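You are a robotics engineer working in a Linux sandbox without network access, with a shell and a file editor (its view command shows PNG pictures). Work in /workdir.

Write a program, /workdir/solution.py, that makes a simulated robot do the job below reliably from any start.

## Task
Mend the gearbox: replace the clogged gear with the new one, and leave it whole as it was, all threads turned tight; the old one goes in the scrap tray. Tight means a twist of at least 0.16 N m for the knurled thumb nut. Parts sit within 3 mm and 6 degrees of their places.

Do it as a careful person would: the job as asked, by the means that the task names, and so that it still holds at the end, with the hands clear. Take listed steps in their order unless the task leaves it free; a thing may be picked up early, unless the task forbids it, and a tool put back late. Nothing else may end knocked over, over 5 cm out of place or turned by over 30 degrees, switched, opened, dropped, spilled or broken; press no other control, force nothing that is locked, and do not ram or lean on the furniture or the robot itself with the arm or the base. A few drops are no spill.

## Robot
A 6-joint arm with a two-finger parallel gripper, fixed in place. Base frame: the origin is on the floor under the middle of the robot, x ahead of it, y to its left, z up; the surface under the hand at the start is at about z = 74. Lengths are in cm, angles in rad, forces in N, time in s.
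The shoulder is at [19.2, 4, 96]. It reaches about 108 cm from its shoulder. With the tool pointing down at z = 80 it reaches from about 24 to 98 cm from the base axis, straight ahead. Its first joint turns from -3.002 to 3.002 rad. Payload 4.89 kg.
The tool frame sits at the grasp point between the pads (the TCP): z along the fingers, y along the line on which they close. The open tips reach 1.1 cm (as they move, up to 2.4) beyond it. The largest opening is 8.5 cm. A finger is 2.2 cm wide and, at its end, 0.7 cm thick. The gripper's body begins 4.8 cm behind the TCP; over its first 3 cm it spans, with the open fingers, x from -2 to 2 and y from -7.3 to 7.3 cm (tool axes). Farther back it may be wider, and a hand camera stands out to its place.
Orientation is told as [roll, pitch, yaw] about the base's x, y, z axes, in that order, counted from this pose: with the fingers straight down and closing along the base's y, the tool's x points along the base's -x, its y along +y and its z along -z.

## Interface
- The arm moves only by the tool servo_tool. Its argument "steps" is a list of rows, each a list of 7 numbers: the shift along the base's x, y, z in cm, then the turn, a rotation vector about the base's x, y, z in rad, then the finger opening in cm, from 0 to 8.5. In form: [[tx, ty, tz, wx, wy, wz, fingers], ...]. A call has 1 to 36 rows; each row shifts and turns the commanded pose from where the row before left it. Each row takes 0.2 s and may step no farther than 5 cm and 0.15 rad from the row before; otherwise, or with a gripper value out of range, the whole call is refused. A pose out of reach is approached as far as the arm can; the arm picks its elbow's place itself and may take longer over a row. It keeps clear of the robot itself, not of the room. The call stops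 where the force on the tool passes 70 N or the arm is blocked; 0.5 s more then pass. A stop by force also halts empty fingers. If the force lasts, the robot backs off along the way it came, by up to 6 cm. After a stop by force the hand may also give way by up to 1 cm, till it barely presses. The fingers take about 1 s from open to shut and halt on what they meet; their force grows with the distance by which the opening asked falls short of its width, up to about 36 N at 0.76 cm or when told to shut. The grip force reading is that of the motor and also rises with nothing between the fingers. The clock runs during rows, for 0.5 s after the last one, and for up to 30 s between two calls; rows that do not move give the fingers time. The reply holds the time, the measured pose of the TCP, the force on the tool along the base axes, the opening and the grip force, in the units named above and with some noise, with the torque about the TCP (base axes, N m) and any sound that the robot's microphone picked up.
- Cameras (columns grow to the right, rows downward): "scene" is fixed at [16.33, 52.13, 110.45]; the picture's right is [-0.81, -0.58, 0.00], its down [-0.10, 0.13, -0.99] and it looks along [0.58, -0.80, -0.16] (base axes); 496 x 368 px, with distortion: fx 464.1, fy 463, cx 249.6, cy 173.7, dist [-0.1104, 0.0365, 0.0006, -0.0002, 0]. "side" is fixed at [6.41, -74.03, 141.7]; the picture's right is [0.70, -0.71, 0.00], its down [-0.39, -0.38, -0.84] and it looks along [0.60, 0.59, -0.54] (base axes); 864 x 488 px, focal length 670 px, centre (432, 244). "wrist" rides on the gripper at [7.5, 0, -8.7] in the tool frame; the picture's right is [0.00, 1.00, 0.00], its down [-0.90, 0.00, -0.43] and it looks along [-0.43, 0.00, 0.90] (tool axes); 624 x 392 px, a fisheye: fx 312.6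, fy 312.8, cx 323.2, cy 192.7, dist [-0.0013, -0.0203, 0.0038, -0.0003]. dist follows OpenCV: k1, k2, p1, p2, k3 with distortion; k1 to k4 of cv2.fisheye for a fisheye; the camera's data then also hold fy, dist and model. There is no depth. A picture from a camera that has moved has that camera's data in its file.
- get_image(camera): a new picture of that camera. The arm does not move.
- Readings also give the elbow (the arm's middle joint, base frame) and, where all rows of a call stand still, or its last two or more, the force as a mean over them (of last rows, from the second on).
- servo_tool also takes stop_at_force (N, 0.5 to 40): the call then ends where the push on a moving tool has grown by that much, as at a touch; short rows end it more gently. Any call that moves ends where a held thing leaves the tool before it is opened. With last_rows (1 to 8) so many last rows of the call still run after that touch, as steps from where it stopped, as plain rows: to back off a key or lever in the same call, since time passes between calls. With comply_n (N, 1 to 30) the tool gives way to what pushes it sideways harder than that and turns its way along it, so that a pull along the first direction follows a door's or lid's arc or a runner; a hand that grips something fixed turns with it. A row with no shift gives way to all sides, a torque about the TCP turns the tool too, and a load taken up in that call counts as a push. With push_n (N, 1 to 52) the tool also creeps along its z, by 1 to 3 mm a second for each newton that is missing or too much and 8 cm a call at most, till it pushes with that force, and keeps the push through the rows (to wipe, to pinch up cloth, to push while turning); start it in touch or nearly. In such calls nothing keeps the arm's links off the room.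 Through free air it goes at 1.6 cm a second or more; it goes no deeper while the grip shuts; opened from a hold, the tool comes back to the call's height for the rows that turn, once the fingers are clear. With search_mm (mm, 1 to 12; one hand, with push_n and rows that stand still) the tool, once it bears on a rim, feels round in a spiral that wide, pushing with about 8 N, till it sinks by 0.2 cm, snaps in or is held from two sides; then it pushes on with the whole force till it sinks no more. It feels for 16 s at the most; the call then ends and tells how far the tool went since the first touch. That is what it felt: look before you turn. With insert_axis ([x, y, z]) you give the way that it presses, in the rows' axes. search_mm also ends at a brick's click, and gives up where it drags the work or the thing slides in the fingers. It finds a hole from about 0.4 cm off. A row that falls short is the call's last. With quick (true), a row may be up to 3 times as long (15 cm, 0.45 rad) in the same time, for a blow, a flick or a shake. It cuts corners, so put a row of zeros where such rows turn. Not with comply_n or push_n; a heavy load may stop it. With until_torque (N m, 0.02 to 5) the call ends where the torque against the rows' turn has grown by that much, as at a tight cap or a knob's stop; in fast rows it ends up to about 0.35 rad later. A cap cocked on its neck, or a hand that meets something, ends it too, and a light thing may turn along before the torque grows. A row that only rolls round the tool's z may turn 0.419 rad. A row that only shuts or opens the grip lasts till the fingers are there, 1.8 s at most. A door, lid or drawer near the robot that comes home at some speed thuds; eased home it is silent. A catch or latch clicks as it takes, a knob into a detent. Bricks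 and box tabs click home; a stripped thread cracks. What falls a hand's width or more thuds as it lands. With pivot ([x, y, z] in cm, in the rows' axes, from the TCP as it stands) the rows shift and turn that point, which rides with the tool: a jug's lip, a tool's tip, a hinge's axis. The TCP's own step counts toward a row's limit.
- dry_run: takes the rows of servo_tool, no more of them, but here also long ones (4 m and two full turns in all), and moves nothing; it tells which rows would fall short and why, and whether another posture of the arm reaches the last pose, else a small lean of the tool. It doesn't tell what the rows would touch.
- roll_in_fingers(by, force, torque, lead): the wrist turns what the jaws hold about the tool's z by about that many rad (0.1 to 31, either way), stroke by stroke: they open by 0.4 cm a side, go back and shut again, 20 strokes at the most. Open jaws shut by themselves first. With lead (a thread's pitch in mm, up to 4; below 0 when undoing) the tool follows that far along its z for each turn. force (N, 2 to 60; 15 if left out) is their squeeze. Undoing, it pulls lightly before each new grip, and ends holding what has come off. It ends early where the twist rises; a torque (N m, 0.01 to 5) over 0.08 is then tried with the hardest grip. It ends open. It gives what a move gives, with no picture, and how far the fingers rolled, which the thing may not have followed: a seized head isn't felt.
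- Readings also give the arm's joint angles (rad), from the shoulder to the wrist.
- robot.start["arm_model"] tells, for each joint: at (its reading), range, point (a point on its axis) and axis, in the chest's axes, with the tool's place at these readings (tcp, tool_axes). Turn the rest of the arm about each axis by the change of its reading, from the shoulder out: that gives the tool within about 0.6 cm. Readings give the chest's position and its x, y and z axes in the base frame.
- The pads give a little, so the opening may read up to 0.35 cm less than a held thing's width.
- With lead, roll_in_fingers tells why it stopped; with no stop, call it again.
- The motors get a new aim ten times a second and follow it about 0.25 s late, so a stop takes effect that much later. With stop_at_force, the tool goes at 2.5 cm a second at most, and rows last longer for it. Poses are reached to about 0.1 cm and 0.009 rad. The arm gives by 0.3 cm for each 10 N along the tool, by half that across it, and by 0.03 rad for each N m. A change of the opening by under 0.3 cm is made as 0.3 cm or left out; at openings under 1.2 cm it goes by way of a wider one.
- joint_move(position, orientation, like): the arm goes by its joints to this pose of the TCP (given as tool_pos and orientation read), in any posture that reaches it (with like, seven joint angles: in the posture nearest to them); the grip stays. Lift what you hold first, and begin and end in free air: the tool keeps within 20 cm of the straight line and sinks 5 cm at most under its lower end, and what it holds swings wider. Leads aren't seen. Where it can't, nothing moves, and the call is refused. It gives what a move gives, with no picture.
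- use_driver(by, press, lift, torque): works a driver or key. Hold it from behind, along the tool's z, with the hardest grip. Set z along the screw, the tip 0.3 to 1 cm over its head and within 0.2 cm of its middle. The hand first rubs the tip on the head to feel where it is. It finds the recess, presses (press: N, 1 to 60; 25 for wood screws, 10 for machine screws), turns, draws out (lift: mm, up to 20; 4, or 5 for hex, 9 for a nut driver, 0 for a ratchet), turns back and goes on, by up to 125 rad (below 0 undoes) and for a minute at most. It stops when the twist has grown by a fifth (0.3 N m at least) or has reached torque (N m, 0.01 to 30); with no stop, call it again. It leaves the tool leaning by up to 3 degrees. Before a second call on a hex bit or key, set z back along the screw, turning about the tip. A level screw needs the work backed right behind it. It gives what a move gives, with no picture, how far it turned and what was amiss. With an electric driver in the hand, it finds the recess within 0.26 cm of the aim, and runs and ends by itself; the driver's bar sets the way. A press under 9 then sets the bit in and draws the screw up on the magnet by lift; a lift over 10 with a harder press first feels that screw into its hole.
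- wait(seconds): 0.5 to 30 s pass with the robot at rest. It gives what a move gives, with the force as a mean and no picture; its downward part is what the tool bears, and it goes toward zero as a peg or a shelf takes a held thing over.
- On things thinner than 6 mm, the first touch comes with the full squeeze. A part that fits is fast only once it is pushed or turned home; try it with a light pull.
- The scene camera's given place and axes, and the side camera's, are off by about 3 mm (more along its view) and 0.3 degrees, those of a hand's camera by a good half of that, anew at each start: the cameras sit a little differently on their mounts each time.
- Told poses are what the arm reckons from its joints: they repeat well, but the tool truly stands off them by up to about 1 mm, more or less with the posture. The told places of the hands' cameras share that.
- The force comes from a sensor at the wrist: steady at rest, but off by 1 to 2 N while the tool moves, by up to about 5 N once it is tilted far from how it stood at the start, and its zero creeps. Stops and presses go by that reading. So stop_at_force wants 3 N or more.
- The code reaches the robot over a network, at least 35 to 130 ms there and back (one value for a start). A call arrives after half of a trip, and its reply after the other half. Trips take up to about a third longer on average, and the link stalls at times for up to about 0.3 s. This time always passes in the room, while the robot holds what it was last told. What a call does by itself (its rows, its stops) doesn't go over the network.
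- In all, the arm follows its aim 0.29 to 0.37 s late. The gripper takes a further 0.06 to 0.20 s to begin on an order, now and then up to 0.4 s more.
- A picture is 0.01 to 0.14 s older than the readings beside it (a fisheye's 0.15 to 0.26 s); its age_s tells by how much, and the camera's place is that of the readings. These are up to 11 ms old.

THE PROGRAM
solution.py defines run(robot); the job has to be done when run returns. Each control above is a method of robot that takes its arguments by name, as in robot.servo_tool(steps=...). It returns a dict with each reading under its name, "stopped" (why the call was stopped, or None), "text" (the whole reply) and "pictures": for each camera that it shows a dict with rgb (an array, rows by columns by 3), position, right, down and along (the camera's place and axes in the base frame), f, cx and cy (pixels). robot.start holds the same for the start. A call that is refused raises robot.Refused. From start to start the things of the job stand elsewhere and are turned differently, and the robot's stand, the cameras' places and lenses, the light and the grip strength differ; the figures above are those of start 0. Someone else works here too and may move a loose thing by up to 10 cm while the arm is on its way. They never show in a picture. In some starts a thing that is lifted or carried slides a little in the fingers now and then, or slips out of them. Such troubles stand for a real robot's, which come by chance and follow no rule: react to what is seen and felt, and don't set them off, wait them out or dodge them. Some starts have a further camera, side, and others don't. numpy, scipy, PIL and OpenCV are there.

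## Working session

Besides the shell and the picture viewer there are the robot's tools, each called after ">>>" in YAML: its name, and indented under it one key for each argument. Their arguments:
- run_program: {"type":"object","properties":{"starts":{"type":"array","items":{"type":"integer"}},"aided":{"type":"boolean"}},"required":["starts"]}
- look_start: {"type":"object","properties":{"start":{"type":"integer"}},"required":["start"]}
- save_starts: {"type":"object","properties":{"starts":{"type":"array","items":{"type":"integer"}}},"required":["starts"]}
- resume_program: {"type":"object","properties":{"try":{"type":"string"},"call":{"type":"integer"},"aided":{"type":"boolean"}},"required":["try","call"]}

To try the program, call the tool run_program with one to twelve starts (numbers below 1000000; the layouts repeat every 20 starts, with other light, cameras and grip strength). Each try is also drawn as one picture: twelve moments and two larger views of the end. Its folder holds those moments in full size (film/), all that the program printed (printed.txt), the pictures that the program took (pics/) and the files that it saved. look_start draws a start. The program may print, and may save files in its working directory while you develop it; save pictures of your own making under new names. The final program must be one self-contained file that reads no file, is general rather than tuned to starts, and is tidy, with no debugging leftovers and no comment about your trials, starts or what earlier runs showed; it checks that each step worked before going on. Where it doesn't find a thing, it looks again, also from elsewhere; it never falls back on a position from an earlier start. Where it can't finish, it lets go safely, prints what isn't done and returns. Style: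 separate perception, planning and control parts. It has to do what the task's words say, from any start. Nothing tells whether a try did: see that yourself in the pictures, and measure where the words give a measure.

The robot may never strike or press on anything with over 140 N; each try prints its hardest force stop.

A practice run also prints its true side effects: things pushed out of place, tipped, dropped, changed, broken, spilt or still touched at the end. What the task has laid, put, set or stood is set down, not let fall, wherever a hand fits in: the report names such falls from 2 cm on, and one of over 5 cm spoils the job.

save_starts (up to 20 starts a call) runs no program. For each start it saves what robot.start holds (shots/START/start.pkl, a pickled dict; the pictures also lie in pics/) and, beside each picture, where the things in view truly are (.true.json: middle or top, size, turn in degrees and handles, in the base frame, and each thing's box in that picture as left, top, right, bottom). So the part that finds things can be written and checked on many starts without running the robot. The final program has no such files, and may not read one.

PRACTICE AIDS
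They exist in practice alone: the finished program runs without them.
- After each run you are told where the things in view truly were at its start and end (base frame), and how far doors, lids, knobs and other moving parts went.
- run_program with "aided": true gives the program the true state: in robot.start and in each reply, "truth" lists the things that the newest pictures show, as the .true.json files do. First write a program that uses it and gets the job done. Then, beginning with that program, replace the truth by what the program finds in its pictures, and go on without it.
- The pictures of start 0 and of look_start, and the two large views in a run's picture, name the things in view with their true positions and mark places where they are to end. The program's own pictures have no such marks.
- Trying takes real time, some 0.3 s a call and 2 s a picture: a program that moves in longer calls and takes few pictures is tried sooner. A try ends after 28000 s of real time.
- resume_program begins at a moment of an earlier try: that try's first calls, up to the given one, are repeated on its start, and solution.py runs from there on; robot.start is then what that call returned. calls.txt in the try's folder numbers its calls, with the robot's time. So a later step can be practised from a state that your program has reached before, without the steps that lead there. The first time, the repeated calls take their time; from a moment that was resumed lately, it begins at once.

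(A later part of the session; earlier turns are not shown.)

View /workdir/v/a.png

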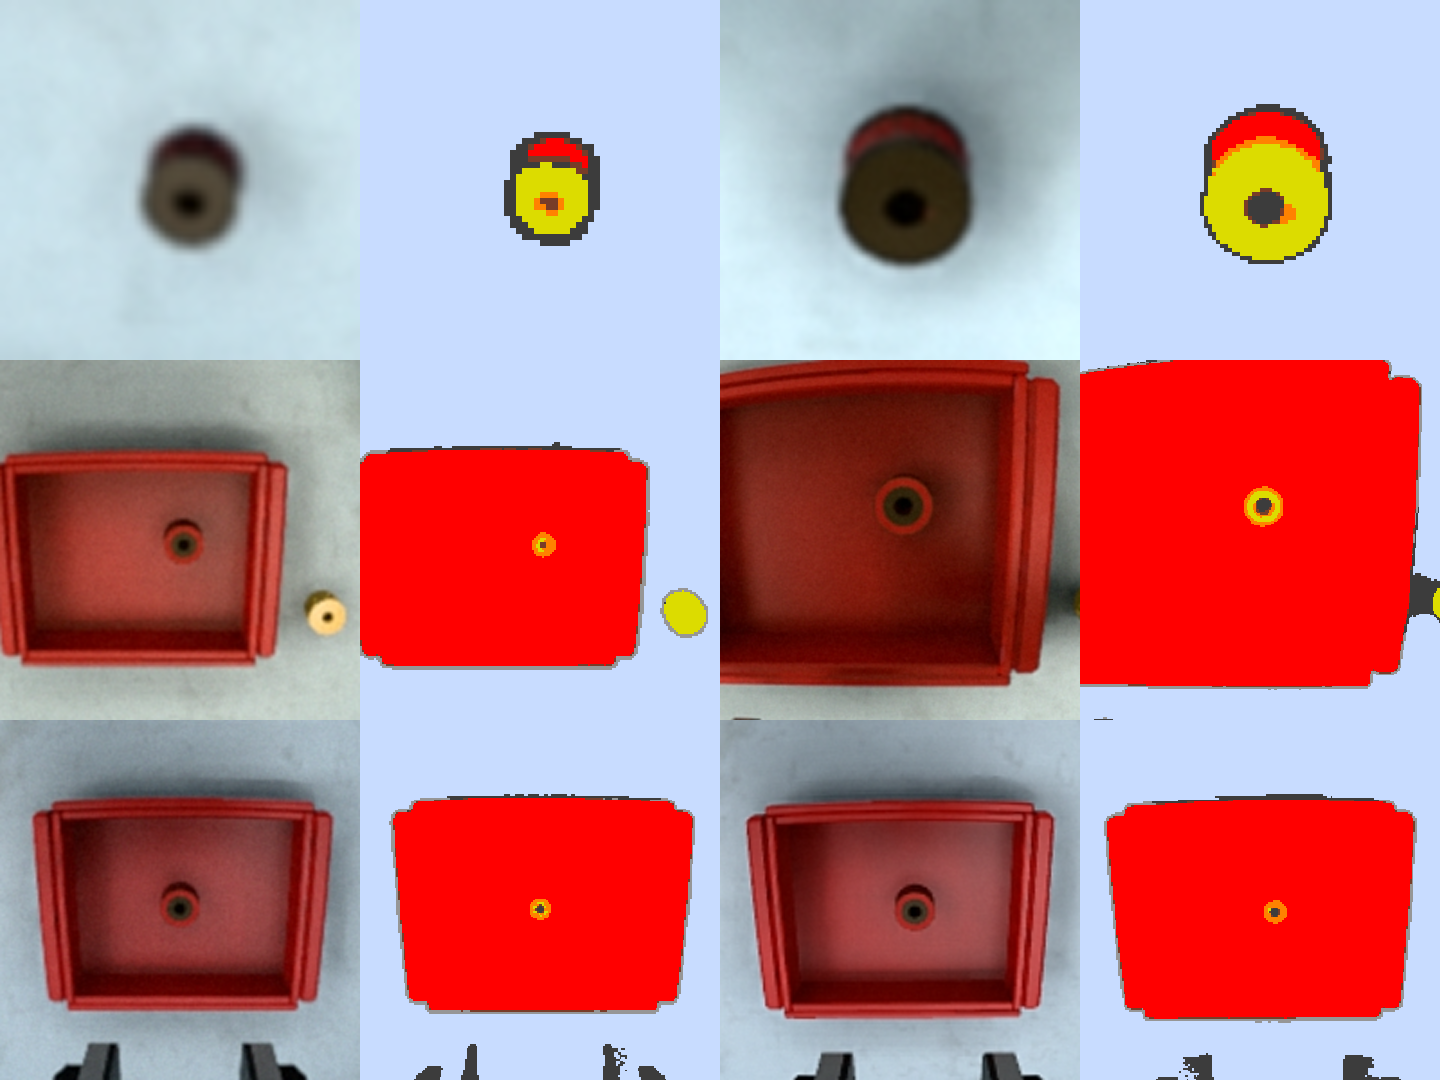

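```bash
cd /workdir && ls && cat build.sh && wc -l src/*.py && cat src/a_models.py
```

```text
P.pkl
body.py
build.sh
cam.py
crop1.py
dev.py
ed.py
fitmodel.py
lib.py
mont.py
o1.py
o2.py
o3.py
o4.py
o5.py
o6.py
o7.py
pics
resume.py
runs
shim.py
shots
solution.py
src
start0
t1.py
t2.py
t3.py
t4.py
t5.py
tab.py
v
#!/bin/sh
cd /workdir; cat src/*.py > solution.py
[ "$1" = final ] || cat shim.py >> solution.py
[ -n "$2" ] && cat $2 >> solution.py
python3 -m pyflakes solution.py 2>/dev/null; python3 -c "import solution" && wc -l solution.py
  348 src/a_models.py
  329 src/b_view.py
  191 src/c_plan.py
  141 src/d_arm.py
  440 src/e_job.py
 1449 total
"""Mends the extruder gearbox: strips it, swaps the clogged gear and builds it up again.

Lengths are in cm, angles in rad, forces in N. A pose is a 4 x 4 matrix in the base frame.
"""
from collections import namedtuple
from functools import cached_property, lru_cache

import cv2
import numpy as np
from scipy import ndimage
from scipy.spatial.transform import Rotation


# ======================================================================================
# Geometry and the shapes of the things
# ======================================================================================

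def pose_of(position=(0, 0, 0), turn=(0, 0, 0)):
    """The pose with this position and this rotation vector."""
    pose = np.eye(4)
    pose[:3, :3] = Rotation.from_rotvec(np.array(turn, float)).as_matrix()
    pose[:3, 3] = position
    return pose


def level_pose(x, y, z, yaw=0.0):
    return pose_of((x, y, z), (0, 0, yaw))


def shifted(pose, shift):
    return pose_of(shift) @ pose


def raised(pose, height):
    return shifted(pose, (0, 0, height))


def turned(pose, turn, pivot=None):
    """The pose turned by a rotation vector about a pivot, or else about its own origin."""
    pivot = pose[:3, 3] if pivot is None else pivot
    return pose_of(pivot, turn) @ shifted(pose, -pivot)


def inverse(pose):
    return np.linalg.inv(pose)


def transform(pose, points):
    return np.asarray(points, float) @ pose[:3, :3].T + pose[:3, 3]


def turn_between(start, end):
    return Rotation.from_matrix(end[:3, :3] @ start[:3, :3].T).as_rotvec()


def yaw_of(pose):
    return np.arctan2(pose[1, 0], pose[0, 0])


def tilt_of(pose):
    return np.arccos(np.clip(pose[2, 2], -1, 1))


def wrap(angle, period=2 * np.pi):
    return (angle + period / 2) % period - period / 2


def length(vector):
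    return float(np.linalg.norm(vector))


UP = np.array([0.0, 0.0, 1.0])
FINGERS_DOWN = pose_of(turn=(0, np.pi, 0))
NOMINAL_TABLE, OPEN = 74.0, 8.5
FIRST_AXIS_X, ARM_OFFSET = 6.0, 13.4  # the arm turns about this axis and works in a plane beside it
TRAVEL_HEIGHT = 17.5  # of the TCP over the table: whatever the hand carries clears the gearbox

TABLE, HAND, BORE, GREEN, ORANGE, BLACK, BRASS, RED, CLOGGED, WHITE, SILVER, STEEL = range(12)
END_FACE = 100  # added to the paint where the flat end of a cylinder is lit unlike its side

Solid = namedtuple("Solid", "round x y half_x half_y bottom top paint sharp")


def box(x, y, half_x, half_y, bottom, top, paint, sharp=True):
    return Solid(False, x, y, half_x, half_y, bottom, top, paint, sharp)


def cylinder(x, y, radius, bottom, top, paint, sharp=True):
    return Solid(True, x, y, radius, radius, bottom, top, paint, sharp)


def circle_points(x, y, z, radius, spacing):
    angle = np.linspace(0, 2 * np.pi, max(20, int(2 * np.pi * radius / spacing)), endpoint=False)
    cos, sin, zero = np.cos(angle), np.sin(angle), np.zeros_like(angle)
    return np.c_[x + radius * cos, y + radius * sin, z + zero, -sin, cos, zero]


def line_points(start, end, spacing):
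    start, span = np.array(start, float), np.subtract(end, start)
    count = max(1, int(length(span) / spacing))
    share = (np.arange(count)[:, None] + 1) / (count + 1)
    return np.c_[start + share * span, np.tile(span / length(span), (count, 1))]


def circle_crossing(origin, rays, x, y, radius):
    """Where each ray enters and leaves each endless upright cylinder."""
    dx, dy = origin[0] - x, origin[1] - y
    square = rays[:, :1] ** 2 + rays[:, 1:2] ** 2
    middle = -(rays[:, :1] * dx + rays[:, 1:2] * dy) / square
    gap = middle ** 2 - (dx ** 2 + dy ** 2 - radius ** 2) / square
    half = np.where(gap > 0, np.sqrt(np.abs(gap)), -1e6)
    return middle - half, middle + half


class Shape:
    """A union of boxes and upright cylinders, with upright bores (x, y, radius) through it."""

    EDGE_SPACING = 0.16

    def __init__(self, solids, bores=()):
        self.solids, self.bores = solids, np.array(bores, float).reshape(-1, 3)
        self.low = np.array([(s.x - s.half_x, s.y - s.half_y, s.bottom) for s in solids])
        self.high = np.array([(s.x + s.half_x, s.y + s.half_y, s.top) for s in solids])
        self.round = np.array([s.round for s in solids])
        self.paints = np.array([s.paint for s in solids])
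        self.centre = (self.low.min(0) + self.high.max(0)) / 2
        self.size = self.high.max(0) - self.low.min(0)
        self.faceted = self.round & np.isin(self.paints, (BRASS, WHITE, SILVER))

    def distances(self, points):
        """The signed distance of each point from each solid."""
        offset = np.abs(points[:, None] - (self.low + self.high) / 2)
        half = (self.high - self.low) / 2
        beyond = offset - half
        radial = np.hypot(offset[..., 0], offset[..., 1]) - half[:, 0]
        beyond[:, self.round, :2] = np.stack([radial, np.full_like(radial, -1e3)], -1)[:, self.round]
        return np.linalg.norm(np.maximum(beyond, 0), axis=2) + np.minimum(beyond.max(2), 0)

    def edges_of(self, s):
        """Points and tangents along the edges of one solid."""
        step = self.EDGE_SPACING
        if s.round:
            return np.vstack([circle_points(s.x, s.y, z, s.half_x, step) for z in (s.bottom, s.top)])
        corners = [(s.x + i * s.half_x, s.y + j * s.half_y)
                   for i, j in ((-1, -1), (1, -1), (1, 1), (-1, 1))]
        lines = []
        for first, second in zip(corners, corners[1:] + corners[:1]):
            lines += [line_points((*first, z), (*second, z), step) for z in (s.bottom, s.top)]
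            lines.append(line_points((*first, s.bottom), (*first, s.top), step))
        return np.vstack(lines)

    def exposed(self, edges, index):
        """Those edge points of a solid that no other solid covers."""
        others = np.delete(self.distances(edges[:, :3]), index, axis=1)
        return edges[(others > -0.01).all(1)]

    @cached_property
    def skeleton(self):
        """Points along the edges of all solids."""
        return np.vstack([self.edges_of(s) for s in self.solids])[:, :3]

    @cached_property
    def edges(self):
        """Points and tangents along all sharp edges."""
        found = [self.exposed(self.edges_of(s), i) for i, s in enumerate(self.solids) if s.sharp]
        for x, y, radius in self.bores:
            pierced = [s for s in self.solids if abs(x - s.x) < s.half_x and abs(y - s.y) < s.half_y]
            for z in (min(s.bottom for s in pierced), max(s.top for s in pierced)):
                found.append(circle_points(x, y, z, radius, self.EDGE_SPACING / 3))
        return np.vstack(found)

    def outlines(self, eye):
        """The sharp edges together with the flanks of the cylinders as seen from the eye."""
        found = [self.edges]
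        for s in self.solids:
            distance = np.hypot(eye[0] - s.x, eye[1] - s.y)
            if s.round and s.sharp and distance > 1.2 * s.half_x:
                for side in (-1, 1):
                    angle = np.arctan2(eye[1] - s.y, eye[0] - s.x) + side * np.arccos(s.half_x / distance)
                    foot = (s.x + s.half_x * np.cos(angle), s.y + s.half_x * np.sin(angle))
                    found.append(line_points((*foot, s.bottom), (*foot, s.top), self.EDGE_SPACING))
        return np.vstack(found)

    def cast(self, origin, rays):
        """The depth and the paint that each ray meets first; the depth is infinite at a miss."""
        rays = np.where(np.abs(rays) < 1e-9, 1e-9, rays)
        first, second = (self.low - origin) / rays[:, None], (self.high - origin) / rays[:, None]
        near, far = np.minimum(first, second), np.maximum(first, second)
        if self.round.any():
            middle = (self.low + self.high)[self.round] / 2
            radius = (self.high - self.low)[self.round, 0] / 2
            near[:, self.round, 0], far[:, self.round, 0] = circle_crossing(
                origin, rays, middle[:, 0], middle[:, 1], radius)
        paint = self.paints + END_FACE * (self.faceted & (near.argmax(2) == 2))
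        near, far = near.max(2), far.min(2)
        for bore in self.bores:
            enter, leave = circle_crossing(origin, rays, *bore)
            inside = (near > enter) & (near < leave)
            near = np.where(inside, leave, near)
            paint = np.where(inside & (paint != BLACK), BORE, paint)
        depth = np.where((near < far) & (near > 0), near, np.inf)
        nearest = np.arange(len(rays)), depth.argmin(1)
        return depth[nearest], paint[nearest]


Body = namedtuple("Body", "shape pose")


def joined(bodies):
    """One shape from bodies that are only shifted against each other; bores are left out."""
    solids = []
    for shape, pose in bodies:
        x, y, z = pose[:3, 3]
        solids += [s._replace(x=s.x + x, y=s.y + y, bottom=s.bottom + z, top=s.top + z)
                   for s in shape.solids]
    return Shape(solids)


def middle_of(body):
    return transform(body.pose, body.shape.centre)


def bottom_of(body):
    return transform(body.pose, body.shape.skeleton)[:, 2].min()


def resting(body, spot):
    """The body's pose, shifted so that its middle is over the spot and it rests on that level."""
    middle = middle_of(body)
    return shifted(body.pose, (spot[0] - middle[0], spot[1] - middle[1], spot[2] - bottom_of(body)))


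# Heights on the gearbox count from the table; x runs through both studs, y towards the pinion.
STUDS = (-4.2, 4.2)
PLATE_TOP, PINION_TOP, SHAFT_TOP, STUD_TOP, GEARBOX_TOP = 5.8, 8.3, 9.2, 10.85, 12.5

FRAME = Shape(
    [box(0, 1.0, 6.12, 5.93, 0, 1.05, STEEL),
     box(0, 1.05, 4.2, 3.6, 1.05, 5.05, STEEL, sharp=False),
     box(0, 1.1, 5.32, 4.42, 5.05, PLATE_TOP, GREEN),
     cylinder(0, 3.15, 0.9, 7.2, PINION_TOP, BRASS, sharp=False),
     cylinder(0, 3.15, 0.25, PLATE_TOP, 7.2, STEEL, sharp=False),
     cylinder(0, 0, 0.25, PLATE_TOP, SHAFT_TOP, STEEL, sharp=False)]
    + [cylinder(x, 0, 0.245, PLATE_TOP, 10.65, STEEL) for x in STUDS])

NEW_GEAR = Shape([cylinder(0, 0, 0.885, 0, 1.4, BRASS)], [(0, 0, 0.27)])

OLD_GEAR = Shape([cylinder(0, 0, 0.885, 0, 1.4, CLOGGED)])

GUIDE = Shape(
    [box(x, 0, 1.745, 1.38, 0, 1.73, ORANGE) for x in (-2.915, 2.915)]
    + [cylinder(x, 0, 0.785, 0, 1.73, ORANGE) for x in STUDS]
    + [cylinder(0, 0, 1.39, 1.47, 1.73, ORANGE), box(0, -1.71, 1.14, 1.16, 1.47, 1.73, ORANGE),
       box(-4.95, -0.95, 0.3, 0.2, 0.5, 0.9, WHITE, sharp=False)],
    [(x, 0, 0.29) for x in STUDS] + [(0, 0, 0.33)])

WHEEL = Shape(
    [cylinder(0, 0, 2.5, 0, 0.6, WHITE, sharp=False), cylinder(0, 0, 0.9, 0.6, 1.75, WHITE)],
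    [(0, 0, 0.275)])

COVER = Shape(
    [box(0, 0, 3.57, 2.67, 1.86, 2.12, GREEN), box(0, 0, 1.2, 2.7, 1.2, 2.1, GREEN, sharp=False)]
    + [box(x, 0, 0.46, 1.36, 0, 2.12, GREEN) for x in STUDS]
    + [cylinder(x, 0, 0.785, 0, 2.12, GREEN) for x in STUDS],
    [(x, 0, 0.29) for x in STUDS])

FAN = Shape(
    [box(0, 0, 1.99, 1.99, 0.25, 1.35, BLACK), box(0, 0, 3.7, 1.09, 0, 0.25, BLACK)]
    + [cylinder(x, 0, 1.09, 0, 0.25, BLACK) for x in STUDS],
    [(x, 0, 0.27) for x in STUDS])

NUT = Shape([cylinder(0, 0, 1.18, 1.38, 2.47, SILVER), cylinder(0, 0, 0.6, 0, 1.38, SILVER)],
            [(0, 0, 0.255)])

TRAY_FLOOR = 0.4
TRAY = Shape(
    [box(0, 0, 4.1, 5.1, 0, TRAY_FLOOR, RED)]
    + [box(x, 0, 0.2, 5.1, 0, 3, RED) for x in (-3.9, 3.9)]
    + [box(0, y, 4.1, 0.2, 0, 3, RED) for y in (-4.9, 4.9)]
    + [box(x, 0, 0.3, 5.5, 2.6, 3, RED) for x in (-4.2, 4.2)]
    + [box(0, y, 4.5, 0.3, 2.6, 3, RED) for y in (-5.2, 5.2)]
    + [box(0, y, 2.8, 0.5, 2.2, 2.6, RED, sharp=False) for y in (-5.9, 5.9)])


# How a part is held: the middle between the pads in the part's frame, the width there, and the
# axis of the part along which the fingers close (None for any way across a round part).
Hold = namedtuple("Hold", "point width axis")

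# holds: the first is the usual one, with the TCP `height` over the part's foot. symmetry: how
# often the part repeats in one turn. seat_yaw: the hand's yaw against the gearbox at the seat.
# entry: the top of what the part slides onto. leans: the turns about x in which it can rest.
Kind = namedtuple("Kind", "shape paint holds height symmetry seat_yaw entry leans")

QUARTER, HALF, ROUND = np.pi / 2, np.pi, 64
GEAR_HOLDS = [Hold((0, 0, 0.7), 1.78, None)]
NEW_GEAR_KIND = Kind(NEW_GEAR, BRASS, GEAR_HOLDS, 2.65, ROUND, 1.05, SHAFT_TOP, (0, QUARTER))
OLD_GEAR_KIND = NEW_GEAR_KIND._replace(shape=OLD_GEAR, paint=CLOGGED)
GUIDE_KIND = Kind(GUIDE, ORANGE, [Hold((2.4, 0, 0.9), 2.8, 1), Hold((2.4, 0, 0.87), 1.73, 2)],
                  3.0, 1, 0, STUD_TOP, (0, HALF, -QUARTER, QUARTER))
WHEEL_KIND = Kind(WHEEL, WHITE, [Hold((0, 0, 1.3), 1.8, None), Hold((0, 0, 0.3), 5.05, None)],
                  3.2, 32, 0, SHAFT_TOP, (0, HALF, 2.52))
COVER_KIND = Kind(COVER, GREEN, [Hold((0, 0, 1.65), 5.4, 1), Hold((4.2, 0, 1.06), 2.12, 2)],
                  3.4, 2, 0, STUD_TOP, (0, HALF, QUARTER))
FAN_KIND = Kind(FAN, BLACK, [Hold((0, 0, 0.75), 4.0, 1), Hold((0, 0, 0.68), 1.35, 2)],
                2.5, 2, 0, STUD_TOP, (0, HALF, QUARTER))
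NUT_KIND = Kind(NUT, SILVER, [Hold((0, 0, 1.92), 2.35, None), Hold((0, 0, 0.4), 1.2, None)],
                3.75, ROUND, 0, STUD_TOP, (0, HALF, QUARTER))
TRAY_KIND = Kind(TRAY, RED, [], None, 2, None, None, (0,))

# From the bottom up: each part's name, kind and seat on the gearbox.
STACK = [("clogged gear", OLD_GEAR_KIND, (0, 0, PLATE_TOP)),
         ("filament guide", GUIDE_KIND, (0, 0, PLATE_TOP)),
         ("large gear", WHEEL_KIND, (0, 0, 7.55)),
         ("gear cover", COVER_KIND, (0, 0, 7.55)),
         ("fan bracket", FAN_KIND, (0, 0, 9.7)),
         ("first thumb nut", NUT_KIND, (STUDS[1], 0, 10.0)),
         ("second thumb nut", NUT_KIND, (STUDS[0], 0, 10.0))]


def attitudes(leans, symmetry):
    """Rotations, some 15 degrees apart, that cover the ways in which a thing can rest."""
    found = []
    for lean in leans:
        span = 2 * np.pi / (symmetry if np.isclose(lean % HALF, 0) else 1)
        found += [level_pose(0, 0, 0, yaw) @ pose_of(turn=(lean, 0, 0)) for yaw in np.arange(0, span, 0.262)]
    return found


def tip_reach(opening):
    """How far the fingertips reach beyond the TCP at this opening."""
    return float(np.interp(opening, [0, 2.4, 4, 5.5, 7, 8.5], [2.41, 2.39, 2.24, 1.99, 1.6, 1.07]))


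@lru_cache(maxsize=None)
def hand_shape(opening):
    """The fingers, their links and the gripper's body in the tool frame."""
    tip, half = tip_reach(opening), opening / 2
    solids = [box(0, 0, 2.2, 7.3, -7.8, -4.6, HAND)]
    for side in (-1, 1):
        inner = min(half, 0.6 * half + 0.8) - 0.1
        solids += [box(0, side * (half + 0.36), 1.16, 0.42, tip - 3.9, tip + 0.05, HAND),
                   box(0, side * (half + 1.1), 1.1, 0.45, tip - 3.9, tip - 0.75, HAND),
                   box(0, side * (inner + 7.3) / 2, 2.0, (7.3 - inner) / 2, -5, tip - 3.5, HAND)]
    return Shape(solids)


WRIST = Shape([cylinder(0, 0, 4.6, -depth - 3, -depth, HAND) for depth in np.arange(7.8, 30, 3)]
              + [box(7.5, 0, 2.0, 2.4, -12.5, -7.6, HAND)])
```

```bash
cd /workdir && cat src/b_view.py
```

```text
# ======================================================================================
# Perception
# ======================================================================================

class Mount:
    """What is learnt about the hand camera: a shift and a turn off its told place, and by how
    many pixels bright areas spread into dark ones."""

    SPREAD = np.array([0.15, 0.15, 0.3, 0.004, 0.004, 0.004, 0.3])

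    def __init__(self):
        self.error = np.zeros(7)


class View:
    """One picture of the hand camera, with its geometry and the hand that stands in it."""

    def __init__(self, picture, mount, hand, carried=()):
        self.mount, self.hand, self.carried = mount, hand, carried
        self.told = np.eye(4)
        self.told[:3] = np.array([picture[k] for k in ("right", "down", "along", "position")]).T
        self.told[:3, :3] = Rotation.from_matrix(self.told[:3, :3]).as_matrix()
        self.rgb = cv2.GaussianBlur(np.asarray(picture["rgb"], np.float32), (0, 0), 0.6)
        self.focal = np.array([picture["f"], picture["fy"]])
        self.middle = np.array([picture["cx"], picture["cy"]]) - 0.5
        self.angles = np.linspace(0, 1.4, 1500)
        lens = np.polyval([*picture["dist"][::-1], 1], self.angles ** 2)
        self.radii = np.maximum.accumulate(self.angles * lens)

    @property
    def pose(self):
        return self.told @ pose_of(self.mount.error[:3], self.mount.error[3:6])

    @property
    def eye(self):
        return self.pose[:3, 3]

    def project(self, points):
        local = transform(inverse(self.pose), points)
        across = np.hypot(local[..., 0], local[..., 1]) + 1e-9
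        radius = np.interp(np.arctan2(across, local[..., 2]), self.angles, self.radii, right=1e3)
        return self.middle + self.focal * local[..., :2] * (radius / across)[..., None]

    def rays(self, pixels):
        flat = (np.asarray(pixels, float) - self.middle) / self.focal
        radius = np.hypot(flat[..., 0], flat[..., 1])[..., None] + 1e-9
        angle = np.interp(radius, self.radii, self.angles)
        return np.concatenate([flat * np.sin(angle) / radius, np.cos(angle)], -1) @ self.pose[:3, :3].T

    def on_level(self, pixels, height):
        """The points at this height that the pixels show."""
        rays = self.rays(pixels)
        return self.eye + rays * ((height - self.eye[2]) / np.minimum(rays[..., 2:], -1e-3))

    def shows(self, pixels, margin=6):
        """Whether the pixels lie well inside the picture and its lens circle."""
        inside = ((pixels >= margin) & (pixels < np.array(self.rgb.shape[1::-1]) - margin)).all(-1)
        return inside & (np.linalg.norm((pixels - self.middle) / self.focal, axis=-1) < 0.96)

    def cast(self, pixels, bodies):
        """The depth, the paint and the index of the body that each pixel should show."""
        rays, eye = self.rays(pixels), self.eye
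        depth, paint = np.full(len(rays), np.inf), np.full(len(rays), TABLE)
        owner = np.full(len(rays), -1)
        for index, body in enumerate([*bodies, self.hand, *self.carried]):
            centre, size = middle_of(body) - eye, length(body.shape.size)
            close = np.flatnonzero(centre @ centre - (rays @ centre) ** 2 < size ** 2 / 4)
            if len(close):
                hit, colour = body.shape.cast(transform(inverse(body.pose), eye),
                                              rays[close] @ body.pose[:3, :3])
                nearer = hit < depth[close]
                close = close[nearer]
                depth[close], paint[close], owner[close] = hit[nearer], colour[nearer], index
        return depth, paint, owner

    def pixels_round(self, points, margin=0, count=600):
        """An even grid of about so many pixels over the box in which the points appear."""
        corners = np.clip(self.project(points), 0, self.rgb.shape[1::-1])
        low, high = corners.min(0) - margin, corners.max(0) + margin
        step = max(1, int(np.sqrt(np.prod(high - low) / count)))
        grid = np.mgrid[int(low[0]):int(high[0]):step, int(low[1]):int(high[1]):step].reshape(2, -1).T
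        return grid[self.shows(grid)]

    @cached_property
    def masks(self):
        """For each paint the pixels that could show it, judged against the table's colour."""
        brightness = self.rgb.mean(2)
        table = np.median(self.rgb[brightness > 0.6 * np.percentile(brightness, 90)], axis=0)
        relative = (self.rgb + 4) / (table + 4)
        hue, saturation, value = np.moveaxis(cv2.cvtColor(relative, cv2.COLOR_RGB2HSV), 2, 0)
        hue = wrap(hue, 360)
        warmth = np.log(relative[..., 0] / relative[..., 2])
        bare = (saturation < 0.25) & (warmth < 0.09) & (relative[..., 1] < 1.09 * relative[..., 2])
        strong = (saturation > 0.45) & (value > 0.15)
        grey = ~(bare & (value > 0.4)) & (saturation < 0.4)
        return {TABLE: bare & (value > 0.4),
                GREEN: (saturation > 0.2) & (value > 0.16) & (hue > 100) & (hue < 175),
                ORANGE: strong & (hue > 12) & (hue < 31),
                BRASS: (saturation > 0.3) & (value > 0.15) & (hue > 26) & (hue < 62),
                RED: strong & (np.abs(hue) < 13),
                CLOGGED: (saturation > 0.38) & (value > 0.1) & (hue > -13) & (hue < 38),
                BLACK: (value < 0.22) | (grey & (value < 0.65)),
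                WHITE: grey & (value > 0.3),
                SILVER: grey}


def sample(image, pixels):
    """The image's values at pixel positions, which have any shape that ends in 2."""
    flat = pixels.reshape(-1, 2).astype(np.float32)
    padded = np.pad(flat, ((0, 1000 - len(flat) % 1000), (0, 0))).reshape(-1, 1000, 2)
    values = cv2.remap(image, padded, None, cv2.INTER_LINEAR, borderMode=cv2.BORDER_REPLICATE)
    return values.reshape(-1, 3)[:len(flat)].reshape(*pixels.shape[:-1], 3)


Contour = namedtuple("Contour", "points pixels normals")


def visible_contour(view, body, others):
    """The points of a body's edges at which two different paints should meet in the view."""
    edges = body.shape.outlines(transform(inverse(body.pose), view.eye))
    world = transform(body.pose, edges[:, :3])
    pixels = view.project(world)
    along = view.project(world + 0.01 * edges[:, 3:] @ body.pose[:3, :3].T) - pixels
    normals = along[:, ::-1] * (1, -1) / (np.linalg.norm(along, axis=1, keepdims=True) + 1e-12)
    keep = np.flatnonzero(view.shows(pixels))
    probes = pixels[keep] + np.array([0, -0.7, 0.7, -2.5, 2.5])[:, None, None] * normals[keep]
    depth, paint, _ = view.cast(probes.reshape(-1, 2), [body, *others])
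    depth, paint = depth.reshape(5, -1), paint.reshape(5, -1)
    unhidden = depth[0] > np.linalg.norm(world[keep] - view.eye, axis=1) - 0.03
    clean = (paint[1] != paint[2]) & (paint[1] == paint[3]) & (paint[2] == paint[4])
    keep = keep[unhidden & clean & (paint != HAND).all(0)]
    return Contour(edges[keep, :3], pixels[keep], normals[keep])


def nearest_edges(view, contour, reach):
    """For each contour point the picture's edge across it: its offset, weight and bright side."""
    steps = np.arange(-reach - 1, reach + 1.01, 0.5)
    line = contour.pixels[:, None] + steps[:, None] * contour.normals[:, None]
    sideways = contour.normals[:, None, ::-1] * (1, -1)
    profile = sum(sample(view.rgb, line + side * sideways) for side in (-1, 0, 1)) / 3
    change = profile[:, 2:] - profile[:, :-2]
    slope = np.linalg.norm(change, axis=2) / np.sqrt(3)
    before, here, after = slope[:, :-2], slope[:, 1:-1], slope[:, 2:]
    appeal = np.sqrt(here) * ((here >= before) & (here > after)) * np.exp(-(steps[2:-2] / reach) ** 2)
    best = np.arange(len(appeal)), appeal.argmax(1)
    bend = np.minimum(before[best] - 2 * here[best] + after[best], -1e-6)
    offset = steps[2:-2][best[1]] + 0.25 * np.clip((before[best] - after[best]) / bend, -2, 2)
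    weight = np.clip((here[best] - 2.5) / 8, 0, 1) * (appeal[best] > 0)
    return offset, weight, np.sign(change[:, 1:-1][best].sum(1))


# How far a thing may be shifted along and turned about x, y and z from where it is expected.
ON_TABLE = (1.0, 1.0, 0.02, 0.002, 0.002, 0.3)
ON_STUDS = (0.05, 0.05, 0.3, 0.01, 0.01, 0.01)
IN_FINGERS = (0.3, 0.03, 0.1, 0.003, 0.05, 0.01)


def fit_pose(views, body, others, spread=ON_TABLE, axes=np.eye(3), reaches=(6, 4, 2, 2), learn=False):
    """Lays a body's contour on the edges in the views and returns its pose.

    spread tells how far the body may be shifted along and turned about the axes. With learn,
    the camera's mount is fitted too."""
    mount, pivot = views[0].mount, middle_of(body)
    prior = np.concatenate([spread, Mount.SPREAD]) if learn else np.array(spread)
    state = np.concatenate([np.zeros(6), mount.error]) if learn else np.zeros(6)

    def apply(values):
        if learn:
            mount.error = values[6:]
        return shifted(turned(body.pose, axes @ values[3:6], pivot), axes @ values[:3])

    def misfit(values):
        pose = apply(values)
        return np.concatenate(
            [((view.project(transform(pose, contour.points)) - contour.pixels) * contour.normals).sum(1)
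             - offset - bright * mount.error[6]
             for view, contour, (offset, _, bright) in zip(views, contours, edges)])

    for reach in reaches:
        contours = [visible_contour(view, Body(body.shape, apply(state)), others) for view in views]
        edges = [nearest_edges(view, contour, reach) for view, contour in zip(views, contours)]
        # Neighbouring points share their errors, so a whole view counts as few measurements.
        trust = np.concatenate([weight * 150 / (len(weight) + 30) for _, weight, _ in edges])
        residual = misfit(state)
        slopes = np.array([(misfit(state + 1e-4 * unit) - residual) / 1e-4 for unit in np.eye(len(state))])
        step = np.zeros(len(state))
        for scale in reach * np.array([1, 0.7, 0.5, 0.35, 0.3, 0.3]):
            weighted = slopes * trust / (1 + ((residual + step @ slopes) / scale) ** 2)
            step = -np.linalg.solve(weighted @ slopes.T + np.diag(prior ** -2.0),
                                    weighted @ residual + state / prior ** 2)
        state = state + step
    return apply(state)


def edge_support(view, body, others):
    """The share of the body's contour that the picture confirms."""
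    offset, weight, _ = nearest_edges(view, visible_contour(view, body, others), 2.5)
    return float(np.sum((np.abs(offset) < 1.3) & (weight > 0.15)) / (len(offset) + 4))


def colour_support(view, body, others):
    """The share of the body's coloured area that has its colour in the picture."""
    pixels = view.pixels_round(transform(body.pose, body.shape.skeleton))
    _, paint, owner = view.cast(pixels, [body, *others])
    agreeing = [view.masks[colour][y, x]
                for (x, y), colour in zip(pixels[owner == 0], paint[owner == 0] % END_FACE)
                if colour in view.masks]
    return float(np.sum(agreeing) / (len(agreeing) + 4))


Sighting = namedtuple("Sighting", "pose edges colour")


def sighting(view, body, others, **options):
    """The body's fitted pose in one view, with the evidence for it."""
    body = Body(body.shape, fit_pose([view], body, others, **options))
    return Sighting(body.pose, edge_support(view, body, others), colour_support(view, body, others))


def convincing(seen):
    return seen is not None and seen.edges > 0.55 and seen.colour > 0.3


def merit(seen):
    return seen.edges + 0.3 * seen.colour


def polished(view, shape, seen, others):
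    """Fits a sighting anew from a few pixels off to each side for as long as that improves it."""
    step = 6 * length(seen.pose[:3, 3] - view.eye) / view.focal[0]
    while 0.3 < seen.edges < 0.85:
        rival = max((sighting(view, Body(shape, shifted(seen.pose, (x, y, 0))), others)
                     for x, y in ((step, 0), (-step, 0), (0, step), (0, -step))), key=merit)
        if merit(rival) < merit(seen) + 0.03:
            break
        seen = rival
    return seen


def may_pass_for(shown, paint):
    """Whether a known body that shows these paints could be taken for a thing of that paint."""
    shown = shown % END_FACE
    return (shown == paint) | ~np.isin(shown, (TABLE, GREEN, ORANGE))


def blobs(view, paint, others, level, size):
    """The patches of a paint that no known body explains and that suit a thing of this size."""
    mask = view.masks[paint].copy()
    pixels = np.argwhere(mask)[:, ::-1]
    mask[mask] = view.shows(pixels) & ~may_pass_for(view.cast(pixels, others)[1], paint)
    mask = cv2.morphologyEx(mask.astype(np.uint8), cv2.MORPH_OPEN, np.ones((3, 3)))
    scale = view.focal[0] / (view.eye[2] - level)
    labels, _ = ndimage.label(ndimage.maximum_filter(mask, int(0.25 * size * scale) | 1))
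    found = []
    for label, window in enumerate(ndimage.find_objects(labels * mask), 1):
        pixels = np.argwhere((labels * mask)[window] == label)[:, ::-1] + (window[1].start, window[0].start)
        points = view.on_level(pixels, level)
        if 0.3 * size < length(np.ptp(points, axis=0)) < 2.2 * size and len(pixels) > 12:
            found.append(pixels)
    return found


def overlap(view, body, others, paint, blob):
    """How well the body's area of that paint covers the blob, and the shift that centres it."""
    level = middle_of(body)[2]
    points = np.vstack([transform(body.pose, body.shape.skeleton[::7]), view.on_level(blob[::5], level)])
    pixels = view.pixels_round(points, margin=3, count=400)
    _, shown, owner = view.cast(pixels, [body, *others])
    expected = (owner == 0) & (shown % END_FACE == paint)
    explained = (owner > 0) & may_pass_for(shown, paint)
    actual = view.masks[paint][pixels[:, 1], pixels[:, 0]] & ~explained
    if not expected.any() or not actual.any():
        return 0.0, np.zeros(3)
    shift = view.on_level(pixels[actual].mean(0), level) - view.on_level(pixels[expected].mean(0), level)
    return np.sum(expected & actual) / np.sum(expected | actual), shift


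def search(view, shape, paint, attitudes, level, others, near, radius):
    """The best sighting of a shape that rests on the level within the radius, or None."""
    guesses = []
    for blob in blobs(view, paint, others, level + shape.centre[2], length(shape.size)):
        spot = view.on_level(blob.mean(0), level + shape.centre[2])
        if length(spot[:2] - near[:2]) < radius:
            ranked = []
            for attitude in attitudes:
                pose = resting(Body(shape, attitude), (*spot[:2], level))
                for _ in range(3):
                    score, shift = overlap(view, Body(shape, pose), others, paint, blob)
                    pose = shifted(pose, shift)
                ranked.append((score, pose))
            guesses += sorted(ranked, key=lambda guess: -guess[0])[:6]
    guesses = sorted(guesses, key=lambda guess: -guess[0])[:12]
    seen = [sighting(view, Body(shape, pose), others) for score, pose in guesses if score > 0.2]
    seen = [polished(view, shape, candidate, others) for candidate in sorted(seen, key=merit)[-2:]]
    return max(filter(convincing, seen), key=merit, default=None)


class TableMap:
    """Where bare table was last seen."""

    CELL = 0.5

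    def __init__(self):
        self.cells = np.moveaxis(np.mgrid[20:105:self.CELL, -80:70:self.CELL], 0, -1)
        self.bare = np.zeros(self.cells.shape[:2], bool)

    def update(self, view, level, bodies):
        points = np.dstack([self.cells, np.full(self.bare.shape, level)])
        pixels = view.project(points)
        seen = view.shows(pixels) & (np.linalg.norm(points - view.eye, axis=2) < 2 * (view.eye[2] - level))
        hidden = np.zeros_like(seen)
        hidden[seen] = np.isfinite(view.cast(pixels[seen], bodies)[0])
        seen &= ~ndimage.binary_dilation(hidden, iterations=3)
        seen[seen] = sample(view.rgb, pixels[seen])[:, 1] < 250
        columns, rows = np.round(pixels[seen]).astype(int).T
        self.bare[seen] = view.masks[TABLE][rows, columns]

    def room(self):
        """The distance of each cell from the nearest one that isn't known to be bare."""
        specks_removed = ndimage.binary_opening(~self.bare, np.ones((2, 2)))
        return ndimage.distance_transform_edt(np.pad(~specks_removed, 1))[1:-1, 1:-1] * self.CELL

    def covered_share(self, points):
        """The share of the points that lie over something other than bare table."""
        index = np.round((points[:, :2] - self.cells[0, 0]) / self.CELL).astype(int)
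        rows, columns = np.clip(index, 0, np.array(self.bare.shape) - 1).T
        return 1 - self.bare[rows, columns].mean()
```

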